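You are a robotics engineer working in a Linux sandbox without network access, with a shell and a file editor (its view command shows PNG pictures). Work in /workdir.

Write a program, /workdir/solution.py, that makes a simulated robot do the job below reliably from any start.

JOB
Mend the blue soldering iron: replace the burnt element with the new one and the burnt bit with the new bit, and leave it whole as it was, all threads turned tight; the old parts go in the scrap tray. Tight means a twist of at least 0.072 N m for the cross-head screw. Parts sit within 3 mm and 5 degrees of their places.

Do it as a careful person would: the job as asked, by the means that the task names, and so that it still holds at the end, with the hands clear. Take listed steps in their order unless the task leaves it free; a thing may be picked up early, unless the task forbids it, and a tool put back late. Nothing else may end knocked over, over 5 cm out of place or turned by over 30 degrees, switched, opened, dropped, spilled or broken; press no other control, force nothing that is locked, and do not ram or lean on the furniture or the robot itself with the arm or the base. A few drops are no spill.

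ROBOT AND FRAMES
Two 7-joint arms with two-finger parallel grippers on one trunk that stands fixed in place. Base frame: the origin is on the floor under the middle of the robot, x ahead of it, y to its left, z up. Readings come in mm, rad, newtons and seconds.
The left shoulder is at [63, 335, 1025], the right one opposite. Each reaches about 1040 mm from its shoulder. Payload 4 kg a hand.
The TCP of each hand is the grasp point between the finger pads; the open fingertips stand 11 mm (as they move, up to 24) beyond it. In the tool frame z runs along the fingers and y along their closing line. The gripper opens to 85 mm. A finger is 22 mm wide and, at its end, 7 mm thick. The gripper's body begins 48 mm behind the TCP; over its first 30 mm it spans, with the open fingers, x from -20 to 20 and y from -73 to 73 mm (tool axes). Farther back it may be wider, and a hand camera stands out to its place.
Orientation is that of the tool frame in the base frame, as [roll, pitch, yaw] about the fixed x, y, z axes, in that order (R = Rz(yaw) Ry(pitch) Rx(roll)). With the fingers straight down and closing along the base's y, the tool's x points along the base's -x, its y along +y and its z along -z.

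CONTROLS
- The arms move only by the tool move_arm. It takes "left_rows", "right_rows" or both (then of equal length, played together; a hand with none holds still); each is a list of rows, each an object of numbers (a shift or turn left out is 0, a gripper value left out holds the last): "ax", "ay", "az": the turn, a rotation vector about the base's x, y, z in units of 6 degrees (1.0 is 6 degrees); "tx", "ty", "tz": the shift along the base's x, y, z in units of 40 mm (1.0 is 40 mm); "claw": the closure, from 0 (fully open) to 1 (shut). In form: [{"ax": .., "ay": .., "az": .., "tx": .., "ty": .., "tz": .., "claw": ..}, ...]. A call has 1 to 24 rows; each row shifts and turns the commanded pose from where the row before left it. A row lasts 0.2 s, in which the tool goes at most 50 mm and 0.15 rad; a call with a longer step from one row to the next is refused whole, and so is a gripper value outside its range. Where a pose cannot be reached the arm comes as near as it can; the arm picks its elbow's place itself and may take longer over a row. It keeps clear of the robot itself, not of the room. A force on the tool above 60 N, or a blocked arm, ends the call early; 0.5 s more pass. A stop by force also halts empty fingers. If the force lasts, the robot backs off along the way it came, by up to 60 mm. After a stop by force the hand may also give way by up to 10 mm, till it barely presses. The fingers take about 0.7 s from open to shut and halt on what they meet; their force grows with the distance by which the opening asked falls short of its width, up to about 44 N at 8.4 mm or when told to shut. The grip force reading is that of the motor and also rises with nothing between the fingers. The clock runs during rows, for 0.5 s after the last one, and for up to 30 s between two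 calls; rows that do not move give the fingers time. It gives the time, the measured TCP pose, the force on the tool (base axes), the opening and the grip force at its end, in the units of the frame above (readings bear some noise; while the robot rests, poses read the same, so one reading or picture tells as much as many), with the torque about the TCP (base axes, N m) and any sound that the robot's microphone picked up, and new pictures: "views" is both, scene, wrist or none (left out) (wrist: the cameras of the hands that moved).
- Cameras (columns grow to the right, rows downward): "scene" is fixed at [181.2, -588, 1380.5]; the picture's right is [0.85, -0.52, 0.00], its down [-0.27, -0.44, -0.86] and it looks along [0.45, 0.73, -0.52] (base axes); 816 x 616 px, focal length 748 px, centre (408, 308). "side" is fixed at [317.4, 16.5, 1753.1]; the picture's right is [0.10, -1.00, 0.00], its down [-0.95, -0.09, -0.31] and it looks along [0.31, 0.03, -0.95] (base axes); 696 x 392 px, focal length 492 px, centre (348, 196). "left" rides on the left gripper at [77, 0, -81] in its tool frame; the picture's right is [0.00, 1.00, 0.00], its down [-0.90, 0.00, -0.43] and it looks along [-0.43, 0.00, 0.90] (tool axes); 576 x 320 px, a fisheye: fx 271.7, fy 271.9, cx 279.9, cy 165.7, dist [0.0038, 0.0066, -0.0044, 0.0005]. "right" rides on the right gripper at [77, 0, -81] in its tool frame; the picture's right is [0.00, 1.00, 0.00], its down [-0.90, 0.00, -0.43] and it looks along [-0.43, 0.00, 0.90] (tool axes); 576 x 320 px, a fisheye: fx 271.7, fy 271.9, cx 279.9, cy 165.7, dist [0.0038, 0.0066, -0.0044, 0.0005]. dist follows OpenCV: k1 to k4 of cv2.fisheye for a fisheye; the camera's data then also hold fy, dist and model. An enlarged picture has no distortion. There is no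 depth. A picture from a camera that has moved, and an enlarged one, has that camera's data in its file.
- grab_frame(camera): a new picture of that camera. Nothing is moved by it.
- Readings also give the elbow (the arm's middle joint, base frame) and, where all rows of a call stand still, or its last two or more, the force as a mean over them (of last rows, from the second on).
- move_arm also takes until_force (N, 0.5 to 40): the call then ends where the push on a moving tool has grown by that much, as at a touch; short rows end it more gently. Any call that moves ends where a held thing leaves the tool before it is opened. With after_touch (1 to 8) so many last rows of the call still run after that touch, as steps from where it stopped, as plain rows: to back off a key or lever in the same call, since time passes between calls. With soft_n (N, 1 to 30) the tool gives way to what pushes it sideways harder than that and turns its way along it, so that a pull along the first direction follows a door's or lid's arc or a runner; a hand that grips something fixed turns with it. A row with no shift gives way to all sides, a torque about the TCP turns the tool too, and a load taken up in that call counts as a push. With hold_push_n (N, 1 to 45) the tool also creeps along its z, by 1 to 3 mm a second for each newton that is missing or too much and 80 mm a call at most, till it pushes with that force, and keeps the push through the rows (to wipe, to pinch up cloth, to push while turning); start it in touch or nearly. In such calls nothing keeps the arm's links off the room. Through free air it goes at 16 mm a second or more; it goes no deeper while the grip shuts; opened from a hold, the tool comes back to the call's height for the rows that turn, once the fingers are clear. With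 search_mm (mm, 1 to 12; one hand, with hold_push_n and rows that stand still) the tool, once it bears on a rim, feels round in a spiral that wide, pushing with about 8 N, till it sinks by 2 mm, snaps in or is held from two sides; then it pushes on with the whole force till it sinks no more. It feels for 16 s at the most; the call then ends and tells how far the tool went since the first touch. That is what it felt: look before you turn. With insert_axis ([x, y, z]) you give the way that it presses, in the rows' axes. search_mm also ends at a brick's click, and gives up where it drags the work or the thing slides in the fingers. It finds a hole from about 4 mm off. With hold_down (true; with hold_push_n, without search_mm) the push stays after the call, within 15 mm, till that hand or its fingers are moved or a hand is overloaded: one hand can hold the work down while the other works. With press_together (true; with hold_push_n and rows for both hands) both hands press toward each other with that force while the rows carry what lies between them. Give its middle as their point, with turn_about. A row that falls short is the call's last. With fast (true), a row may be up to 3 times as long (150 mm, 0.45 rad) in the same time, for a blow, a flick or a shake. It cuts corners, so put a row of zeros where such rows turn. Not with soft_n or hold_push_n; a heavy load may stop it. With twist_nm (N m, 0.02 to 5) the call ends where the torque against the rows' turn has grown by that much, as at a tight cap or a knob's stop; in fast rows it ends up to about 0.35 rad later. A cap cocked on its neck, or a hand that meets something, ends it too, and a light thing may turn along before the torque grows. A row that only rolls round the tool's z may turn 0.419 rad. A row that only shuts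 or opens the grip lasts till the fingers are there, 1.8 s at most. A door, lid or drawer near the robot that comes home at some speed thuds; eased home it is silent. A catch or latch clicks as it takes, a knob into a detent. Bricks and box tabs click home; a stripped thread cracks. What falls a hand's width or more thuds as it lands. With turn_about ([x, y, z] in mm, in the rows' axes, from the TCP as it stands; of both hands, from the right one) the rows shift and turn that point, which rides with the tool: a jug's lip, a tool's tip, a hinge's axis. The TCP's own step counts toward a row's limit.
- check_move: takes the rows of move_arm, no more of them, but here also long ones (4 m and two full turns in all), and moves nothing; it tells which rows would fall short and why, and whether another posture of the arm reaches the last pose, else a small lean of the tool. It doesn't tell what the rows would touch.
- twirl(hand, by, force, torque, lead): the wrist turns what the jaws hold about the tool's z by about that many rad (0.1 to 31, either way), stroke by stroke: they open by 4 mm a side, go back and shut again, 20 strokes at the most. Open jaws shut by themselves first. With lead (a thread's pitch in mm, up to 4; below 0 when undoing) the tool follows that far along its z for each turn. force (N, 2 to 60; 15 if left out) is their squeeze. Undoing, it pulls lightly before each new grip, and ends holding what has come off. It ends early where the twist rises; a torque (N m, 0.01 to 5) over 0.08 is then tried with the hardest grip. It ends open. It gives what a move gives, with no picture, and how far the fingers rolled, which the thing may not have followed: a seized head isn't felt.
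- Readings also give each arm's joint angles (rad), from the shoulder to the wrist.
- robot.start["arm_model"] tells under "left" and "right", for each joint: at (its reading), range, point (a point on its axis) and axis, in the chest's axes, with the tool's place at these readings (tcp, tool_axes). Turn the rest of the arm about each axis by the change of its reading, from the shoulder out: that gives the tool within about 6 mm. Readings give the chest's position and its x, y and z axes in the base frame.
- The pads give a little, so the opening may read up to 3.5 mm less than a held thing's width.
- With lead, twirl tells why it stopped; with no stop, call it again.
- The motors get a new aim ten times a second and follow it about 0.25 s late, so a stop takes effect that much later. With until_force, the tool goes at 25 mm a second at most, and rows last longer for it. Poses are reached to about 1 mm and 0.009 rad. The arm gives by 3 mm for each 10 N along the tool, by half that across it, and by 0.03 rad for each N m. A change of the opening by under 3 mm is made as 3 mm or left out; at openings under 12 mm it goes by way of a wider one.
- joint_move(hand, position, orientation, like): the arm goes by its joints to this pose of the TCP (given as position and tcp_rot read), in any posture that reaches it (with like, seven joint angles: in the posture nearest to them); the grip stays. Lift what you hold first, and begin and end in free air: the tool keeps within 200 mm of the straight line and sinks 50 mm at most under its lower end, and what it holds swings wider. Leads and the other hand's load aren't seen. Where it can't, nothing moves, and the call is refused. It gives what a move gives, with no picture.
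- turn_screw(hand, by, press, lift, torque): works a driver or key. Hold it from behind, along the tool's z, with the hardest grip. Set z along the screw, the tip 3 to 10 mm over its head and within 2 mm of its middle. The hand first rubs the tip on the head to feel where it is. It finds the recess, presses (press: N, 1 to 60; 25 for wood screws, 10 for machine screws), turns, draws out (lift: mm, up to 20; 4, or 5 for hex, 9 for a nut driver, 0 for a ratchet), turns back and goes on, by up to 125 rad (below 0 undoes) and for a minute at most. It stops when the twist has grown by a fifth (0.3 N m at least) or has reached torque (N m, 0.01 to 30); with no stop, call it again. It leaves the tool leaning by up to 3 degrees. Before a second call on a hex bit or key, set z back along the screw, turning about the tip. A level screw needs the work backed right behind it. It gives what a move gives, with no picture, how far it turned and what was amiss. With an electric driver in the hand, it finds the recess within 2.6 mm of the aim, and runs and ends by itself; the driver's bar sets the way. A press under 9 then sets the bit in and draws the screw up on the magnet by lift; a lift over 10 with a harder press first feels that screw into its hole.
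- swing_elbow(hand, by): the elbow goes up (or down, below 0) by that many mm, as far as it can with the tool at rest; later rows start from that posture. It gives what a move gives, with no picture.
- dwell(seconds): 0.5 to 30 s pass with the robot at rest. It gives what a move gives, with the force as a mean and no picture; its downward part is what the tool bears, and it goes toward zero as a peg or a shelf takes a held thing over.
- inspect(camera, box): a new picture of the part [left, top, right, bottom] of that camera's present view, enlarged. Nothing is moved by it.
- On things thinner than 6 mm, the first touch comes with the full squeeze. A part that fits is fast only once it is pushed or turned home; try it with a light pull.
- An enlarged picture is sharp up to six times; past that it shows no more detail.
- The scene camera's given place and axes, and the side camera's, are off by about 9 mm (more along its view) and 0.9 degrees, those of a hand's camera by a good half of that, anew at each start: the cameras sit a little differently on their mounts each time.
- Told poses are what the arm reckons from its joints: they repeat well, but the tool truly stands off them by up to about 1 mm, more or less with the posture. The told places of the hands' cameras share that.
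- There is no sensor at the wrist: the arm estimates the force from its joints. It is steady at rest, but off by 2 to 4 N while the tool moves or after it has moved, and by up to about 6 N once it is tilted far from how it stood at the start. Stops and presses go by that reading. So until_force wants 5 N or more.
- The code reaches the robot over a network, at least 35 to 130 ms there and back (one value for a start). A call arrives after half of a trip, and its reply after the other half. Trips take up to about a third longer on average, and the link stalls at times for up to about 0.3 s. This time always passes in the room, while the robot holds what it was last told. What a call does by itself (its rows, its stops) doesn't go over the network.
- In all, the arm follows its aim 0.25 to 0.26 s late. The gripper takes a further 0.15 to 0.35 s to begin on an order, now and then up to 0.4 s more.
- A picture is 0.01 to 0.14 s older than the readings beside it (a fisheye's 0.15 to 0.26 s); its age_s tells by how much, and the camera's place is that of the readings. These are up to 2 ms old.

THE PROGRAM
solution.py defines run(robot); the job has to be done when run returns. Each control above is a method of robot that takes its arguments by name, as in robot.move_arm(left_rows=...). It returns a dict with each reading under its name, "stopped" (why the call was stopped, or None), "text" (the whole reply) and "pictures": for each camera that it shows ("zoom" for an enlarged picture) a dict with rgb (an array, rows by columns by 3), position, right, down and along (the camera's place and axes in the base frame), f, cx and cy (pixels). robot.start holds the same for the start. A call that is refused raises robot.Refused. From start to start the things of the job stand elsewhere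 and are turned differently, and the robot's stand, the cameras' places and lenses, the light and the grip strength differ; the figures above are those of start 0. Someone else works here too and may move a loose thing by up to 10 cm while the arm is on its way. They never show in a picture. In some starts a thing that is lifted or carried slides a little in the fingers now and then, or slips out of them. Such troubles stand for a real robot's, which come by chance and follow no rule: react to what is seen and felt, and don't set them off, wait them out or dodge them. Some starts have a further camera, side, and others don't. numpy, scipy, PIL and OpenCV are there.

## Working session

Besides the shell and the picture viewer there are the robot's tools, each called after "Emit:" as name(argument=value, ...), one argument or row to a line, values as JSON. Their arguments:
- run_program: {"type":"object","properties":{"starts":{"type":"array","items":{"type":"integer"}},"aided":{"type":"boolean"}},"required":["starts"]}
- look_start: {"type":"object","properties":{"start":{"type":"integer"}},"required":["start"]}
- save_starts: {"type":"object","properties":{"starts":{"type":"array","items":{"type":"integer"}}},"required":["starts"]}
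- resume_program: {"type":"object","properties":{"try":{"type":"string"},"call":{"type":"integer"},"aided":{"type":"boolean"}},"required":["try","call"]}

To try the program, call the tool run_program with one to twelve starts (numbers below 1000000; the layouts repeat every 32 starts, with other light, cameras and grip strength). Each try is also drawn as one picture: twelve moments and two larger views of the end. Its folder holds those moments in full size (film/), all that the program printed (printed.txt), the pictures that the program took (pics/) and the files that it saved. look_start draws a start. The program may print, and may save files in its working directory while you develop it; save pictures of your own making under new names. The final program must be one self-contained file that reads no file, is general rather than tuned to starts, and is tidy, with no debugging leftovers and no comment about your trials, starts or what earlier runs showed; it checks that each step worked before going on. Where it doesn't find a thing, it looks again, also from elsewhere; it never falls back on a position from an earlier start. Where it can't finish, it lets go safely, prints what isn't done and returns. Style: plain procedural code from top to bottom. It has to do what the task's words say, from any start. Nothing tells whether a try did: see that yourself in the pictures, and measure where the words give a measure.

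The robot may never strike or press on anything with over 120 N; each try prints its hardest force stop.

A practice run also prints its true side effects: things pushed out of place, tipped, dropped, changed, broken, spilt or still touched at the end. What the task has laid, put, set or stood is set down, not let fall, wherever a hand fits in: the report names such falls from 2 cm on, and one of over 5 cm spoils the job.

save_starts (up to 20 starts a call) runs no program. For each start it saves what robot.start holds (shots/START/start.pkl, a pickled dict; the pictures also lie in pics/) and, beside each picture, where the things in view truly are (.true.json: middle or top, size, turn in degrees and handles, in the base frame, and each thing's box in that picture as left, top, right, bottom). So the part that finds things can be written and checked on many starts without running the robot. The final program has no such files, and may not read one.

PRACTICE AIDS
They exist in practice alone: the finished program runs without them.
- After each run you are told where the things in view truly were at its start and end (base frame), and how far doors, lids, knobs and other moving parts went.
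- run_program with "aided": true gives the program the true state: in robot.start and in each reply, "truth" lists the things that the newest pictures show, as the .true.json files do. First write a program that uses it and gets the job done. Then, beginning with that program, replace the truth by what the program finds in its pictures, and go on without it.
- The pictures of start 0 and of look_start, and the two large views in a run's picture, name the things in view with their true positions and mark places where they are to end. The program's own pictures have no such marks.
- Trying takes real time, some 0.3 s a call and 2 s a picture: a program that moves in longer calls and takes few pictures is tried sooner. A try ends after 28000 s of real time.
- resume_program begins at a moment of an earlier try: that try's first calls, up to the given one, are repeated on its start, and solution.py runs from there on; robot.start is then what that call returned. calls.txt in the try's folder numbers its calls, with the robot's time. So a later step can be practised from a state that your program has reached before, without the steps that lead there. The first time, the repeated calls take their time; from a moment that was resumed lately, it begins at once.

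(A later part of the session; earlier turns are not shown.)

```bash
cd /workdir && for s in 3 5 16 27; do echo "---- $s"; grep "=== \|FORCED\|HUNTED\|Trouble\|GAVE\|left the tool\|Error\|TIME UP" runs/034_start$s/log.txt | cut -c1-200; done
```

```text
---- 3
=== step 0 finding the things call 0 t 0.0 real 0
=== step 1 scrapping the burnt bit call 68 t 178.4 real 211
FORCED DROP (1, 'way') old bit [743.51 -55.22 955.85]
HUNTED old bit <[760.8 -85.3 743.4] z[-0.23  0.97 -0.  ]> [([754.0, -56.0, 744.0], 90, -167.0)]
HUNTED old bit <[541.7  77.6 744.8] z[-0.7   0.71  0.02]> [([520.0, 99.0, 744.0], 90, -135.0)]
=== step 2 undoing the screws call 164 t 373.4 real 392
=== step 3 taking out the first screw call 496 t 1053.5 real 1203
FORCED DROP (3, 'way') first screw [ 587.82   24.9  1000.72]
HUNTED first screw <[566.6 -30.8 743.6] z[0.41 0.91 0.  ]> [([686.0, 89.0, 887.0], 0, 155.0), ([569.0, -23.0, 744.0], 89, 155.0)]
=== step 4 taking out the second screw call 540 t 1153.0 real 1277
FORCED DROP (4, 'way') second screw [ 716.08 -164.5   775.69]
HUNTED second screw <[ 717.2 -165.2  780.1] z[ 0.  0. -1.]> [([717.0, -166.0, 772.0], 0, 169.0), ([686.0, 89.0, 887.0], 0, 155.0), ([569.0, -23.0, 744.0], 89, 155.0)]
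=== step 5 taking out the third screw call 611 t 1306.2 real 1399
FORCED DROP (5, 'way') third screw [620.24 164.31 897.28]
HUNTED third screw <[618.6 161.2 743.6] z[-0.81  0.59  0.  ]> [([611.0, 166.0, 744.0], 89, -125.0), ([569.0, -23.0, 744.0], 89, 155.0)]
=== step 6 scrapping the burnt element call 647 t 1377.5 real 1457
FORCED DROP (6, 'route') old element [ 779.98 -321.76  883.53]
HUNTED old element <[ 828.3 -269.5  784.7] z[-0.84 -0.42 -0.33]> [([787.0, -291.0, 768.0], 109, 157.0)]
=== step 7 fitting the new element call 754 t 1610.0 real 1653
FORCED DROP (7, 'way') new element [581.93 207.86 833.24]
HUNTED new element <[633.8 223.7 772.7] z[ 0.97  0.04 -0.25]> [([681.0, 225.0, 760.0], 104, -52.0)]
HUNTED new element <[520.1 152.4 771.9] z[ 0.   -0.97 -0.24]> [([520.0, 105.0, 760.0], 103, -139.0)]
   STOP 833 joint_move stopped (right hand): the held thing left the tool
HUNTED new element <[540.  181.6 772.6] z[-0.16 -0.95 -0.25]> [([532.0, 135.0, 760.0], 104, -47.0)]
=== step 8 putting in the third screw call 882 t 1904.6 real 1934
HUNTED third screw <[480.6  46.1 743.6] z[0. 1. 0.]> [([480.0, 55.0, 744.0], 89, 178.0), ([569.0, -23.0, 744.0], 89, 155.0)]
=== step 9 putting in the second screw call 985 t 2120.7 real 2127
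HUNTED second screw <[520.8  98.8 743.6] z[0. 1. 0.]> [([520.0, 108.0, 744.0], 89, 180.0), ([686.0, 89.0, 887.0], 0, -68.0), ([569.0, -23.0, 744.0], 89, 155.0)]
=== step 10 putting in the first screw call 1047 t 2237.8 real 2230
=== step 11 tightening the screws call 1080 t 2293.4 real 2279
   STOP 1442 joint_move stopped (left hand): the held thing left the tool
HUNTED driver <[559.1  27.5 755.5] z[-0.04 -1.   -0.02]> [([554.0, -76.0, 755.0], 22, -93.0)]
=== step 12 fitting the new bit call 1482 t 3085.3 real 3188
FORCED DROP (12, 'way') new bit [684.53 158.01 899.68]
HUNTED new bit <[685.1 157.4 739.9] z[0. 0. 1.]> [([685.0, 158.0, 771.0], 0, -38.0)]
=== END call 1541 t 3210.3 real 3308
---- 5
=== step 0 finding the things call 0 t 0.0 real 0
=== step 1 scrapping the burnt bit call 75 t 187.2 real 286
FORCED DROP (1, 'route') old bit [ 740.95 -407.91  857.95]
HUNTED old bit <[ 723.4 -408.1  748.8] z[0.99 0.12 0.  ]> [([756.0, -405.0, 748.0], 90, -83.0)]
=== step 2 undoing the screws call 217 t 468.3 real 535
=== step 3 taking out the first screw call 560 t 1148.2 real 1305
FORCED DROP (3, 'lift') first screw [603.16 -29.95 898.13]
=== step 4 taking out the second screw call 612 t 1254.4 real 1406
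=== step 5 taking out the third screw call 636 t 1296.5 real 1448
=== step 6 scrapping the burnt element call 670 t 1366.2 real 1528
FORCED DROP (6, 'way') old element [624.59 -30.19 962.21]
HUNTED old element <[ 484.3 -231.9  770.8] z[ 0.77  0.59 -0.24]> [([521.0, -202.0, 760.0], 104, -43.0)]
HUNTED old element <[481.1  29.1 770.1] z[ 0.    0.98 -0.21]> [([481.0, 78.0, 760.0], 104, 0.0)]
=== step 7 fitting the new element call 775 t 1590.9 real 1729
=== step 8 putting in the third screw call 806 t 1640.6 real 1782
FORCED DROP (8, 'way') third screw [524.18 -78.87 989.  ]
HUNTED third screw <[ 561.4 -113.7  745.1] z[ 0.91 -0.41  0.  ]> [([571.0, -118.0, 744.0], 89, -118.0), ([617.0, -133.0, 761.0], 0, 18.0)]
HUNTED third screw <[489.8  30.3 745.1] z[-0.67 -0.74  0.  ]> [([484.0, 23.0, 744.0], 89, 132.0), ([617.0, -133.0, 761.0], 0, 18.0)]
=== step 9 putting in the second screw call 905 t 1841.2 real 1982
FORCED DROP (9, 'way') second screw [ 648.88 -121.06  909.97]
HUNTED second screw <[ 653.4 -110.3  745.1] z[ 0.98 -0.21  0.  ]> [([663.0, -113.0, 744.0], 89, 78.0), ([636.0, -11.0, 887.0], 0, 95.0), ([617.0, -133.0, 761.0], 0, 18.0)]
=== step 10 putting in the first screw call 1003 t 2016.4 real 2175
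FORCED DROP (10, 'way') first screw [525.39 -25.64 898.07]
=== step 11 tightening the screws call 1024 t 2059.3 real 2209
Trouble in tightening the screws: the first screw or the driver's tip is not seen
HUNTED first screw <[521.6 -17.5 745.1] z[0.1  0.99 0.  ]> [([636.0, -11.0, 887.0], 0, 95.0), ([522.0, -9.0, 744.0], 89, -9.0)]
=== step 12 fitting the new bit call 1603 t 3160.5 real 3413
=== END call 1628 t 3207.3 real 3462
---- 16
=== step 0 finding the things call 0 t 0.0 real 0
=== step 1 scrapping the burnt bit call 74 t 190.1 real 243
=== step 2 undoing the screws call 101 t 243.2 real 297
FORCED DROP (2, 'way') driver [ 468.42 -133.46  840.3 ]
HUNTED driver None [([287.0, 6.0, 546.0], 94, -151.0)]
Trouble in undoing the screws: the driver was not found again
HUNTED driver None [([287.0, 6.0, 546.0], 94, -151.0)]
HUNTED driver <[ 489.  -177.3  762.1] z[ 0.94 -0.32 -0.09]> [([287.0, 6.0, 546.0], 94, -151.0)]
HUNTED driver <[ 498.3 -201.8  758.2] z[ 0.1   0.99 -0.04]> [([287.0, 6.0, 546.0], 94, -151.0)]
HUNTED driver <[ 498.3 -201.8  758.2] z[ 0.1   0.99 -0.04]> [([287.0, 6.0, 546.0], 94, -151.0)]
Trouble in undoing the screws: the driver was not found again
HUNTED driver <[ 487.5 -178.4  759.7] z[ 0.95 -0.29 -0.06]> [([287.0, 6.0, 546.0], 94, -151.0)]
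HUNTED driver <[ 608.8 -111.   757.9] z[-0.27 -0.96 -0.03]> [([287.0, 6.0, 546.0], 94, -151.0)]
TIME UP
HUNTED driver <[ 608.8 -111.   757.9] z[-0.27 -0.96 -0.03]> [([287.0, 6.0, 546.0], 94, -151.0)]
GAVE UP
=== END call 1219 t 2820.0 real 2578
---- 27
=== step 0 finding the things call 0 t 0.0 real 0
=== step 1 scrapping the burnt bit call 79 t 194.9 real 226
=== step 2 undoing the screws call 107 t 250.7 real 280
=== step 3 taking out the first screw call 460 t 939.1 real 1061
FORCED DROP (3, 'way') first screw [560.37  95.05 933.85]
HUNTED first screw <[513.3 151.9 744.7] z[ 0.59 -0.81  0.  ]> [([636.0, 151.0, 887.0], 0, -176.0), ([636.0, 189.0, 887.0], 0, 157.0), ([519.0, 144.0, 744.0], 89, -148.0)]
=== step 4 taking out the second screw call 503 t 1036.6 real 1140
FORCED DROP (4, 'route') second screw [721.91  65.93 775.33]
HUNTED second screw <[721.4  65.3 759.2] z[ 0.  0. -1.]> [([722.0, 66.0, 750.0], 0, 151.0), ([636.0, 189.0, 887.0], 0, 157.0), ([519.0, 144.0, 744.0], 89, -148.0)]
=== step 5 taking out the third screw call 551 t 1136.3 real 1228
=== step 6 scrapping the burnt element call 576 t 1181.8 real 1276
=== step 7 fitting the new element call 599 t 1226.3 real 1323
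FORCED DROP (7, 'way') new element [500.16 393.3  920.37]
HUNTED new element <[523.6 386.3 768.8] z[ 0.93 -0.38  0.03]> [([569.0, 368.0, 771.0], 89, -112.0)]
=== step 8 putting in the third screw call 652 t 1329.7 real 1422
FORCED DROP (8, 'way') third screw [641.58 268.27 896.09]
HUNTED third screw <[641.2 267.2 759.2] z[ 0.  0. -1.]> [([722.0, 66.0, 750.0], 0, 151.0), ([641.0, 268.0, 750.0], 0, 148.0), ([519.0, 144.0, 744.0], 89, -148.0)]
HUNTED third screw <[556.2 -99.7 744.7] z[1. 0. 0.]> [([722.0, 66.0, 750.0], 0, 151.0), ([565.0, -100.0, 744.0], 89, 91.0), ([519.0, 144.0, 744.0], 89, -148.0)]
=== step 9 putting in the second screw call 827 t 1682.7 real 1724
HUNTED second screw <[516.4 261.1 744.7] z[1. 0. 0.]> [([526.0, 260.0, 744.0], 89, 92.0), ([636.0, 189.0, 887.0], 0, 44.0), ([519.0, 144.0, 744.0], 89, -148.0)]
HUNTED second screw <[550.4  69.7 744.7] z[ 0.74 -0.67  0.  ]> [([557.0, 63.0, 744.0], 89, 46.0), ([636.0, 189.0, 887.0], 0, 44.0), ([519.0, 144.0, 744.0], 89, -148.0)]
=== step 10 putting in the first screw call 942 t 1926.9 real 1941
FORCED DROP (10, 'route') first screw [525.56 137.22 870.85]
HUNTED first screw <[525.3 136.2 759.2] z[ 0.  0. -1.]> [([636.0, 151.0, 887.0], 0, -122.0), ([636.0, 189.0, 887.0], 0, 44.0), ([525.0, 137.0, 750.0], 0, -148.0)]
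HUNTED first screw <[477.7  96.9 744.7] z[0.74 0.67 0.  ]> [([636.0, 151.0, 887.0], 0, -122.0), ([636.0, 189.0, 887.0], 0, 44.0), ([485.0, 104.0, 744.0], 89, 135.0)]
=== step 11 tightening the screws call 1060 t 2157.5 real 2157
FORCED DROP (11, 'way') driver [ 403.54 -115.02  831.53]
HUNTED driver <[470.2  30.1 758.1] z[ 0.73 -0.68 -0.04]> [([549.0, -38.0, 756.0], 43, -40.0)]
=== step 12 fitting the new bit call 1482 t 2997.9 real 3079
HUNTED new bit <[606.  376.5 743.6] z[-0.43 -0.9   0.01]> [([616.0, 340.0, 777.0], 7, -130.0)]
HUNTED new bit <[719.9 139.6 737.7] z[ 0.14 -0.97  0.2 ]> [([611.0, 347.0, 777.0], 0, -132.0)]
Trouble in fitting the new bit: the left hand finds no way to get there
Trouble in fitting the new bit: the left hand finds no way to get there
Trouble in fitting the new bit: the left hand finds no way to get there
Trouble in fitting the new bit: the left hand finds no way to get there
GAVE UP
=== END call 1858 t 3932.7 real 3910
```

```bash
cd /workdir && cat src/p1.py
```

```text
"""Mend the soldering iron: change its element and its bit.

Lengths are in mm. A pose is a pair (position, rotation matrix). The frame of a
round part has its origin at the part's foot and its z along the part's axis.
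"""
import contextlib
import functools
import itertools
import time

import cv2
import numpy as np
from scipy.ndimage import maximum_filter1d
from scipy.optimize import least_squares
from scipy.spatial.transform import Rotation

X, Y, UP = np.eye(3)
HANDS = ("left", "right")
SIDE = {"left": 1, "right": -1}
BENCH_EDGE = 400        # x of the front edge

state = {"vain hunts": 0, "dice": np.random.default_rng(0)}     # also the robot, its last reading, the bench's height
things = {}     # name -> pose in the base frame, as last seen or set down
hosts = {}      # name -> the thing that it sits on or in
held = {}       # hand -> (name, pose in the tool frame)
homes = {}      # name -> the pose that it was first taken from
stations = []   # views of the bench as it was at first


class Failed(Exception):
    """A step did not work."""


class NoWay(Failed):
    """An arm cannot get to a place."""


class Dropped(Failed):
    """A thing has left the fingers; the arguments are its name and the place."""


def kind_of(name):
    return name.split()[-1]


def other_hand(hand):
    return HANDS[hand == "left"]


# ---------------------------------------------------------------- geometry

def unit(v):
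    return v / np.linalg.norm(v, axis=-1, keepdims=True)


def turn(vector):
    return Rotation.from_rotvec(vector).as_matrix()


def turn_between(a, b):
    return Rotation.from_matrix(b @ np.swapaxes(a, -1, -2)).as_rotvec()


def about(axis, degrees):
    return turn(axis * np.radians(degrees))


def heading(degrees):
    return about(UP, degrees) @ X


def bearing(v):
    return np.degrees(np.arctan2(v[1], v[0]))


def join(a, b):
    return a[0] + a[1] @ b[0], a[1] @ b[1]


def invert(a):
    return -a[1].T @ a[0], a[1].T


def place(frame, points):
    return np.asarray(points, float) @ frame[1].T + frame[0]


def shifted(frame, shift):
    return frame[0] + shift, frame[1]


def backed(tool, distance):
    return shifted(tool, -distance * tool[1][:, 2])


def spun(frame, degrees):
    return frame[0], frame[1] @ about(UP, degrees)


def close(a, b, distance, degrees):
    return np.linalg.norm(a[0] - b[0]) < distance and np.linalg.norm(turn_between(a[1], b[1])) < np.radians(degrees)


def stands(frame):
    return frame[1][2, 2] > 0.7


def lies(frame):
    return abs(frame[1][2, 2]) < 0.7


def tool_axes(side, tilt):
    """The tool leans by tilt from straight down, its wrist toward the bearing side, its camera on top."""
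    return about(UP, side) @ about(Y, tilt + 180)


# ---------------------------------------------------------------- readings and plain moves

def call(name, **args):
    reply = getattr(state["robot"], name)(**args)
    if "left_position" in reply:
        state["now"] = reply
    return reply


def reading(hand, name):
    return np.array(state["now"][hand + "_" + name], float)


def pose(hand):
    return reading(hand, "position"), Rotation.from_euler("xyz", reading(hand, "tcp_rot")).as_matrix()


def width(hand):
    return float(reading(hand, "gripper_width"))


def fingertip(opening):
    """How far the fingertips stand beyond the TCP."""
    return np.sqrt(57.5 ** 2 - (opening / 2 - 5.7) ** 2) - 33


def row(shift=(0, 0, 0), spin=(0, 0, 0)):
    values = np.r_[np.asarray(shift) / 40, np.degrees(spin) / 6]
    return dict(zip(("tx", "ty", "tz", "ax", "ay", "az"), values.tolist()))


def check_grip(hand, stopped=None):
    if hand in held and "left the tool" in (stopped or ""):
        set_fingers(hand, 0)
    if hand in held and width(hand) < 3:
        name, grasp = held.pop(hand)
        raise Dropped(name, join(pose(hand), grasp)[0])


def play(hand, rows, **how):
    """Run rows; tell why they were stopped, if they were."""
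    for first in range(0, len(rows), 24):
        stopped = call("move_arm", **{hand + "_rows": rows[first:first + 24]}, **how)["stopped"]
        check_grip(hand, stopped)
        if stopped:
            return stopped
    return None


def shift_by(hand, shift, step=30, **how):
    count = int(np.linalg.norm(shift) / step) + 1
    return play(hand, [row(np.asarray(shift) / count)] * count, **how)


def move_to(hand, goal, step=30, **how):
    start = pose(hand)
    shift, spin = goal[0] - start[0], turn_between(start[1], goal[1])
    count = int(max(np.linalg.norm(shift) / step, np.linalg.norm(spin) / 0.14)) + 1
    return play(hand, [row(shift / count, spin / count)] * count, **how)


def settle(hand, point, goal, within=0.5, tries=4):
    """Nudge the tool until a point of the tool frame is at the goal."""
    for _ in range(tries):
        miss = goal - place(pose(hand), point)
        if np.linalg.norm(miss) < within:
            break
        shift_by(hand, 0.85 * miss)


def set_fingers(hand, opening):
    call("move_arm", **{hand + "_rows": [{"claw": float(np.clip(1 - opening / 85, 0, 1))}]})


# ---------------------------------------------------------------- the arm's model

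def chain(hand, angles):
    """Tool poses, joint points and joint axes for many sets of joint angles."""
    model = state["arms"][hand]
    axes = np.tile(np.array(state["now"]["chest axes"]).T, (len(angles), 1, 1))
    origin = np.tile(state["now"]["chest position"], (len(angles), 1))
    points, hinges = [], []
    for k in range(7):
        point, hinge = np.array(model["point"][k]), unit(np.array(model["axis"][k]))
        points.append(axes @ point + origin)
        hinges.append(axes @ hinge)
        axes = axes @ turn(np.outer(angles[:, k] - model["at"][k], hinge))
        origin = points[-1] - axes @ point
    return (axes @ model["tcp"] + origin, axes @ np.array(model["tool_axes"]).T,
            np.stack(points, 1), np.stack(hinges, 1))


def solve_joints(hand, angles, position, axes, rounds):
    """Damped inverse kinematics; gives the angles, the miss in mm and the nearness to a singular posture."""
    low, high = np.array(state["arms"][hand]["range"]).T
    for _ in range(rounds):
        at, facing, points, hinges = chain(hand, angles)
        miss = np.hstack([(position - at) / 300, turn_between(facing, axes)])
        rates = np.concatenate([np.cross(hinges, at[:, None] - points) / 300, hinges], 2)
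        gram = np.swapaxes(rates, 1, 2) @ rates
        step = (rates @ np.linalg.solve(gram + 1e-3 * np.eye(6), miss[..., None]))[..., 0]
        step /= np.maximum(1, np.abs(step).max(1, keepdims=True) / 0.5)
        angles = np.clip(angles + step, low + 0.06, high - 0.06)
    return angles, 300 * np.linalg.norm(miss, axis=1), np.sqrt(np.abs(np.linalg.eigvalsh(gram)[:, 0]))


def arm_balls(hand, angles, opening):
    """Balls that cover the hand and the forearm: their middles and radii."""
    at, facing, points, _ = chain(hand, angles)
    tip, half = fingertip(opening), opening / 2
    balls = [(77, 0, -100, 25), (50, 0, -125, 25), (0, 0, -70, 25)]
    balls += [(0, 0, z, 40) for z in (-120, -155, -195, -235, -275)] + [(0, 0, -310, 58)]
    for s in (-1, 1):
        balls += [(-43, 9 * s, -92, 12), (-43, 9 * s, -110, 12), (56, 27 * s, -154, 22)]
        balls += [(x, s * (half + y), tip - z, 0) for x in (-11, 11) for y, z in ((0, 2), (7, 2), (10, 18), (16, 38))]
        balls += [(x, s * half * share, tip - 2, 0) for x in (-11, 11) for share in (0.2, 0.5, 0.75)]      # between the fingers
        balls += [(0, s * (half + 12), tip - 55, 17), (0, s * (half / 3 + 40), -63, 21)]
    balls = np.array(balls)
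    middles = at[:, None] + balls[:, :3] @ np.swapaxes(facing, 1, 2)
    forearm = [points[:, 5] + (points[:, 3] - points[:, 5]) * f for f in (0.2, 0.4, 0.6, 0.8, 1)]
    return np.concatenate([middles, np.stack(forearm, 1)], 1), np.r_[balls[:, 3], [55] * 5]


def gaps(middles, radii, skip=(), bench=True):
    """The room that each ball has from the bench and from the known things on it."""
    room = middles[..., 2] - (state["bench"] if bench else 0)
    for name, frame in things.items():
        if name in skip:
            continue
        for a, b, radius, top in BULK[kind_of(name)]:
            a, b = place(frame, [a, b])
            run = (b - a)[:2]
            off = middles[..., :2] - a[:2]
            off = off - np.clip(off @ run / (run @ run + 1e-9), 0, 1)[..., None] * run
            out, over = np.linalg.norm(off, axis=-1) - radius, middles[..., 2] - max(a[2], b[2]) - top
            room = np.minimum(room, np.hypot(np.maximum(out, 0), np.maximum(over, 0))
                              + np.minimum(np.maximum(out, over), 0))
    return room - radii


def load_balls(hand, angles):
    """Balls that cover what the hand holds."""
    if hand not in held:
        return np.empty((len(angles), 0, 3)), np.empty(0)
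    name, grasp = held[hand]
    at, facing, _, _ = chain(hand, angles)
    balls = np.array([(*end, radius) for a, b, radius, _ in BULK[kind_of(name)] for end in np.linspace(a, b, 5)])
    return at[:, None] + place(grasp, balls[:, :3]) @ np.swapaxes(facing, 1, 2), balls[:, 3]


def clearance(hand, angles, opening, skip=(), loaded=False):
    """The least room of the arm, and if loaded of what it holds, in each posture."""
    middles, radii = arm_balls(hand, angles, opening)
    room = (gaps(middles, radii, skip) - np.minimum(radii, 30) / 3).min(1)
    middles, radii = middles[:, radii > 20], radii[radii > 20]
    if loaded and hand in held:
        load = load_balls(hand, angles)
        room = np.minimum(room, gaps(*load, skip).min(1))
        middles, radii = np.concatenate([middles, load[0]], 1), np.r_[radii, load[1]]
    other = other_hand(hand)
    posture = reading(other, "joint angles")[None]
    for theirs, their_radii in (arm_balls(other, posture, width(other)), load_balls(other, posture)):
        apart = np.linalg.norm(middles[:, :, None] - theirs[0], axis=-1) - radii[:, None] - their_radii
        room = np.minimum(room, apart.min((1, 2), initial=1e3) - 10)
    return room


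def over_trunk(hand, angles):
    """How far the elbow or the wrist comes over the trunk, where the arm refuses to go."""
    return np.maximum(415 - np.linalg.norm(chain(hand, angles)[2][:, 3:, :2] - (-300, 0), axis=2).min(1), 0)


def rate_routes(hand, routes, opening, skip=(), near=None):
    """For each route, a list of tool poses: its cost and the best posture to begin it in.

    Postures like the present one, or like near, are preferred; the more so for carrying a load between them.
    """
    weight = 0.8 if hand in held or near is not None else 0.3
    here = reading(hand, "joint angles") if near is None else near
    seeds = [here] + [[here[0] / 2, 0.6, 0, 1.5, roll, pitch, spin] for roll, pitch in ((0, 1), (0, -0.6), (1.5, 1), (-1.5, 1))
                      for spin in (-2, 0, 2)]
    positions = np.repeat([[p for p, _ in route] for route in routes], len(seeds), 0)
    axes = np.repeat([[a for _, a in route] for route in routes], len(seeds), 0)
    low, high = np.array(state["arms"][hand]["range"]).T
    first = angles = solve_joints(hand, np.tile(seeds, (len(routes), 1)), positions[:, 0], axes[:, 0], 20)[0]
    worst = np.zeros(len(angles))
    for k in range(positions.shape[1]):
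        angles, miss, ease = solve_joints(hand, angles, positions[:, k], axes[:, k], 5)
        margin = np.minimum(angles - low, high - angles).min(1)
        room = clearance(hand, angles, opening, skip)
        worst = np.maximum(worst, 10 * np.maximum(miss - 0.5, 0) + 20 * np.maximum(0.3 - margin, 0)
                           + 60 * np.maximum(0.12 - ease, 0) + 10 * np.maximum(0.5 - room, 0)
                           + 0.15 * np.maximum(12 - room, 0) + np.maximum(np.abs(angles[:, 2]) - 0.8, 0)
                           + 0.12 * over_trunk(hand, angles))
    cost = (worst + weight * np.abs(first - here).max(1)).reshape(len(routes), -1)
    return cost.min(1), first.reshape(len(routes), -1, 7)[np.arange(len(routes)), cost.argmin(1)]


def ways_between(hand, ends, attempt):
    """Ways from one posture to another, as lists of postures: the direct one, raised ones, then random ones."""
    if attempt < 2:
        yield ends
    dice, line = np.random.default_rng(attempt), chain(hand, ends)[0]
    raised = (100, 0), (160, 0), (220, 0), (290, 0), (290, 80), (360, 60), (360, 160)
    detours = [(count, height, back, straight, 0) for height, back in raised[2 * max(attempt - 1, 0):]
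               for count, straight in ((2, 0), (4, 0), (5, 1))]
    detours += [(4 + k % 2, *dice.uniform((150, -60, 0), (400, 180, 1)), 0.25) for k in range(80)]
    for count, height, back, straight, scatter in detours:
        knots = np.linspace(*ends, count) + scatter * dice.normal(size=(count, 7)) * np.r_[0.3, [1] * (count - 2), 0.3][:, None]
        at, facing, points, _ = chain(hand, knots)
        at += straight * (np.linspace(*line, count) - at)
        at += back * unit((points[:, 1] - at) * (1, 1, 0))
        at[:, 2] = np.maximum(at[:, 2], state["bench"] + height)
        yield np.vstack([ends[0], solve_joints(hand, knots, at, facing, 10)[0], ends[1]])


def stray(points):
    """How far a way leads out of the bench's middle, or high over it; loads are carried low and clear of the edges."""
    low = np.min([points[0], points[-1], (BENCH_EDGE + 90, -380, 0)], 0)
    high = np.max([points[0], points[-1], (750, 380, state["bench"] + 220)], 0)
    return np.linalg.norm((points - np.clip(points, low, high)) * (1, 1, 0.2), axis=1).max()


def plan_way(hand, goal, attempt):
    """Postures up to the goal on the first way that has enough room; near its ends less will do."""
    ends = np.array([reading(hand, "joint angles"), goal])
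    end_rooms = clearance(hand, ends, width(hand), loaded=True) - 2
    best = -np.inf, -np.inf, None
    for way in ways_between(hand, ends, attempt):
        postures = np.vstack([np.linspace(a, b, 25) for a, b in zip(way, way[1:])])
        points, rooms = chain(hand, postures)[0], clearance(hand, postures, width(hand), loaded=True)
        wanted = (end_rooms + 0.2 * np.linalg.norm(points[:, None] - points[[0, -1]], axis=2)).min(1)
        merit = min((rooms - np.minimum(wanted, 25)).min(), 0) - (hand in held) * max(stray(points) - 15, 0) / 30
        merit -= max(over_trunk(hand, postures).max() - over_trunk(hand, ends).max() - 10, 0) / 20
        best = max(best, (merit, rooms.min(), way), key=lambda each: each[0])
        if merit == 0:
            break
    _, room, way = best
    if room < min(*end_rooms, 3):
        return []
    stride = 1 / (1 + attempt % 2)
    return [angles for a, b in zip(way, way[1:])
            for angles in np.linspace(a, b, int(np.ceil(np.abs(b - a)[:6].max() / stride - 0.005)) + 1)[1:]]


def joint_step(hand, angles):
    """Go by the joints to a posture nearby; tell whether the arm got there."""
    at, facing, _, _ = chain(hand, angles[None])
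    try:
        stopped = call("joint_move", hand=hand, position=at[0].tolist(), like=angles.tolist(),
                       orientation=Rotation.from_matrix(facing[0]).as_euler("xyz").tolist())["stopped"]
    except state["robot"].Refused:
        return False
    check_grip(hand, stopped)
    return not stopped


def travel(hand, goal):
    """Go to a posture, on another way if need be; tell whether the arm got there."""
    for attempt in range(5):
        if np.abs(reading(hand, "joint angles") - goal).max() < 0.005:
            return True
        way = plan_way(hand, goal, attempt)
        if way and all(joint_step(hand, angles) for angles in way):
            return True
    return False


def begin_route(hand, routes, opening, skip=(), extra=0, near=None, limit=12):
    """Choose the best of the routes, go to its first pose and give its number."""
    costs, postures = rate_routes(hand, routes, opening, skip, near)
    for best in np.argsort(costs + extra)[:3]:
        if costs[best] < limit and travel(hand, postures[best]):
            return best
    raise NoWay("the %s hand finds no way to get there" % hand)


def park(hand):
    if np.linalg.norm(pose(hand)[0] - (380, 430 * SIDE[hand], state["bench"] + 380)) < 20:
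        return
    begin_route(hand, [[(np.array([380, 430 * SIDE[hand], state["bench"] + 380]), tool_axes(side, 10))]
                       for side in (120, 180, 240)], width(hand))
```

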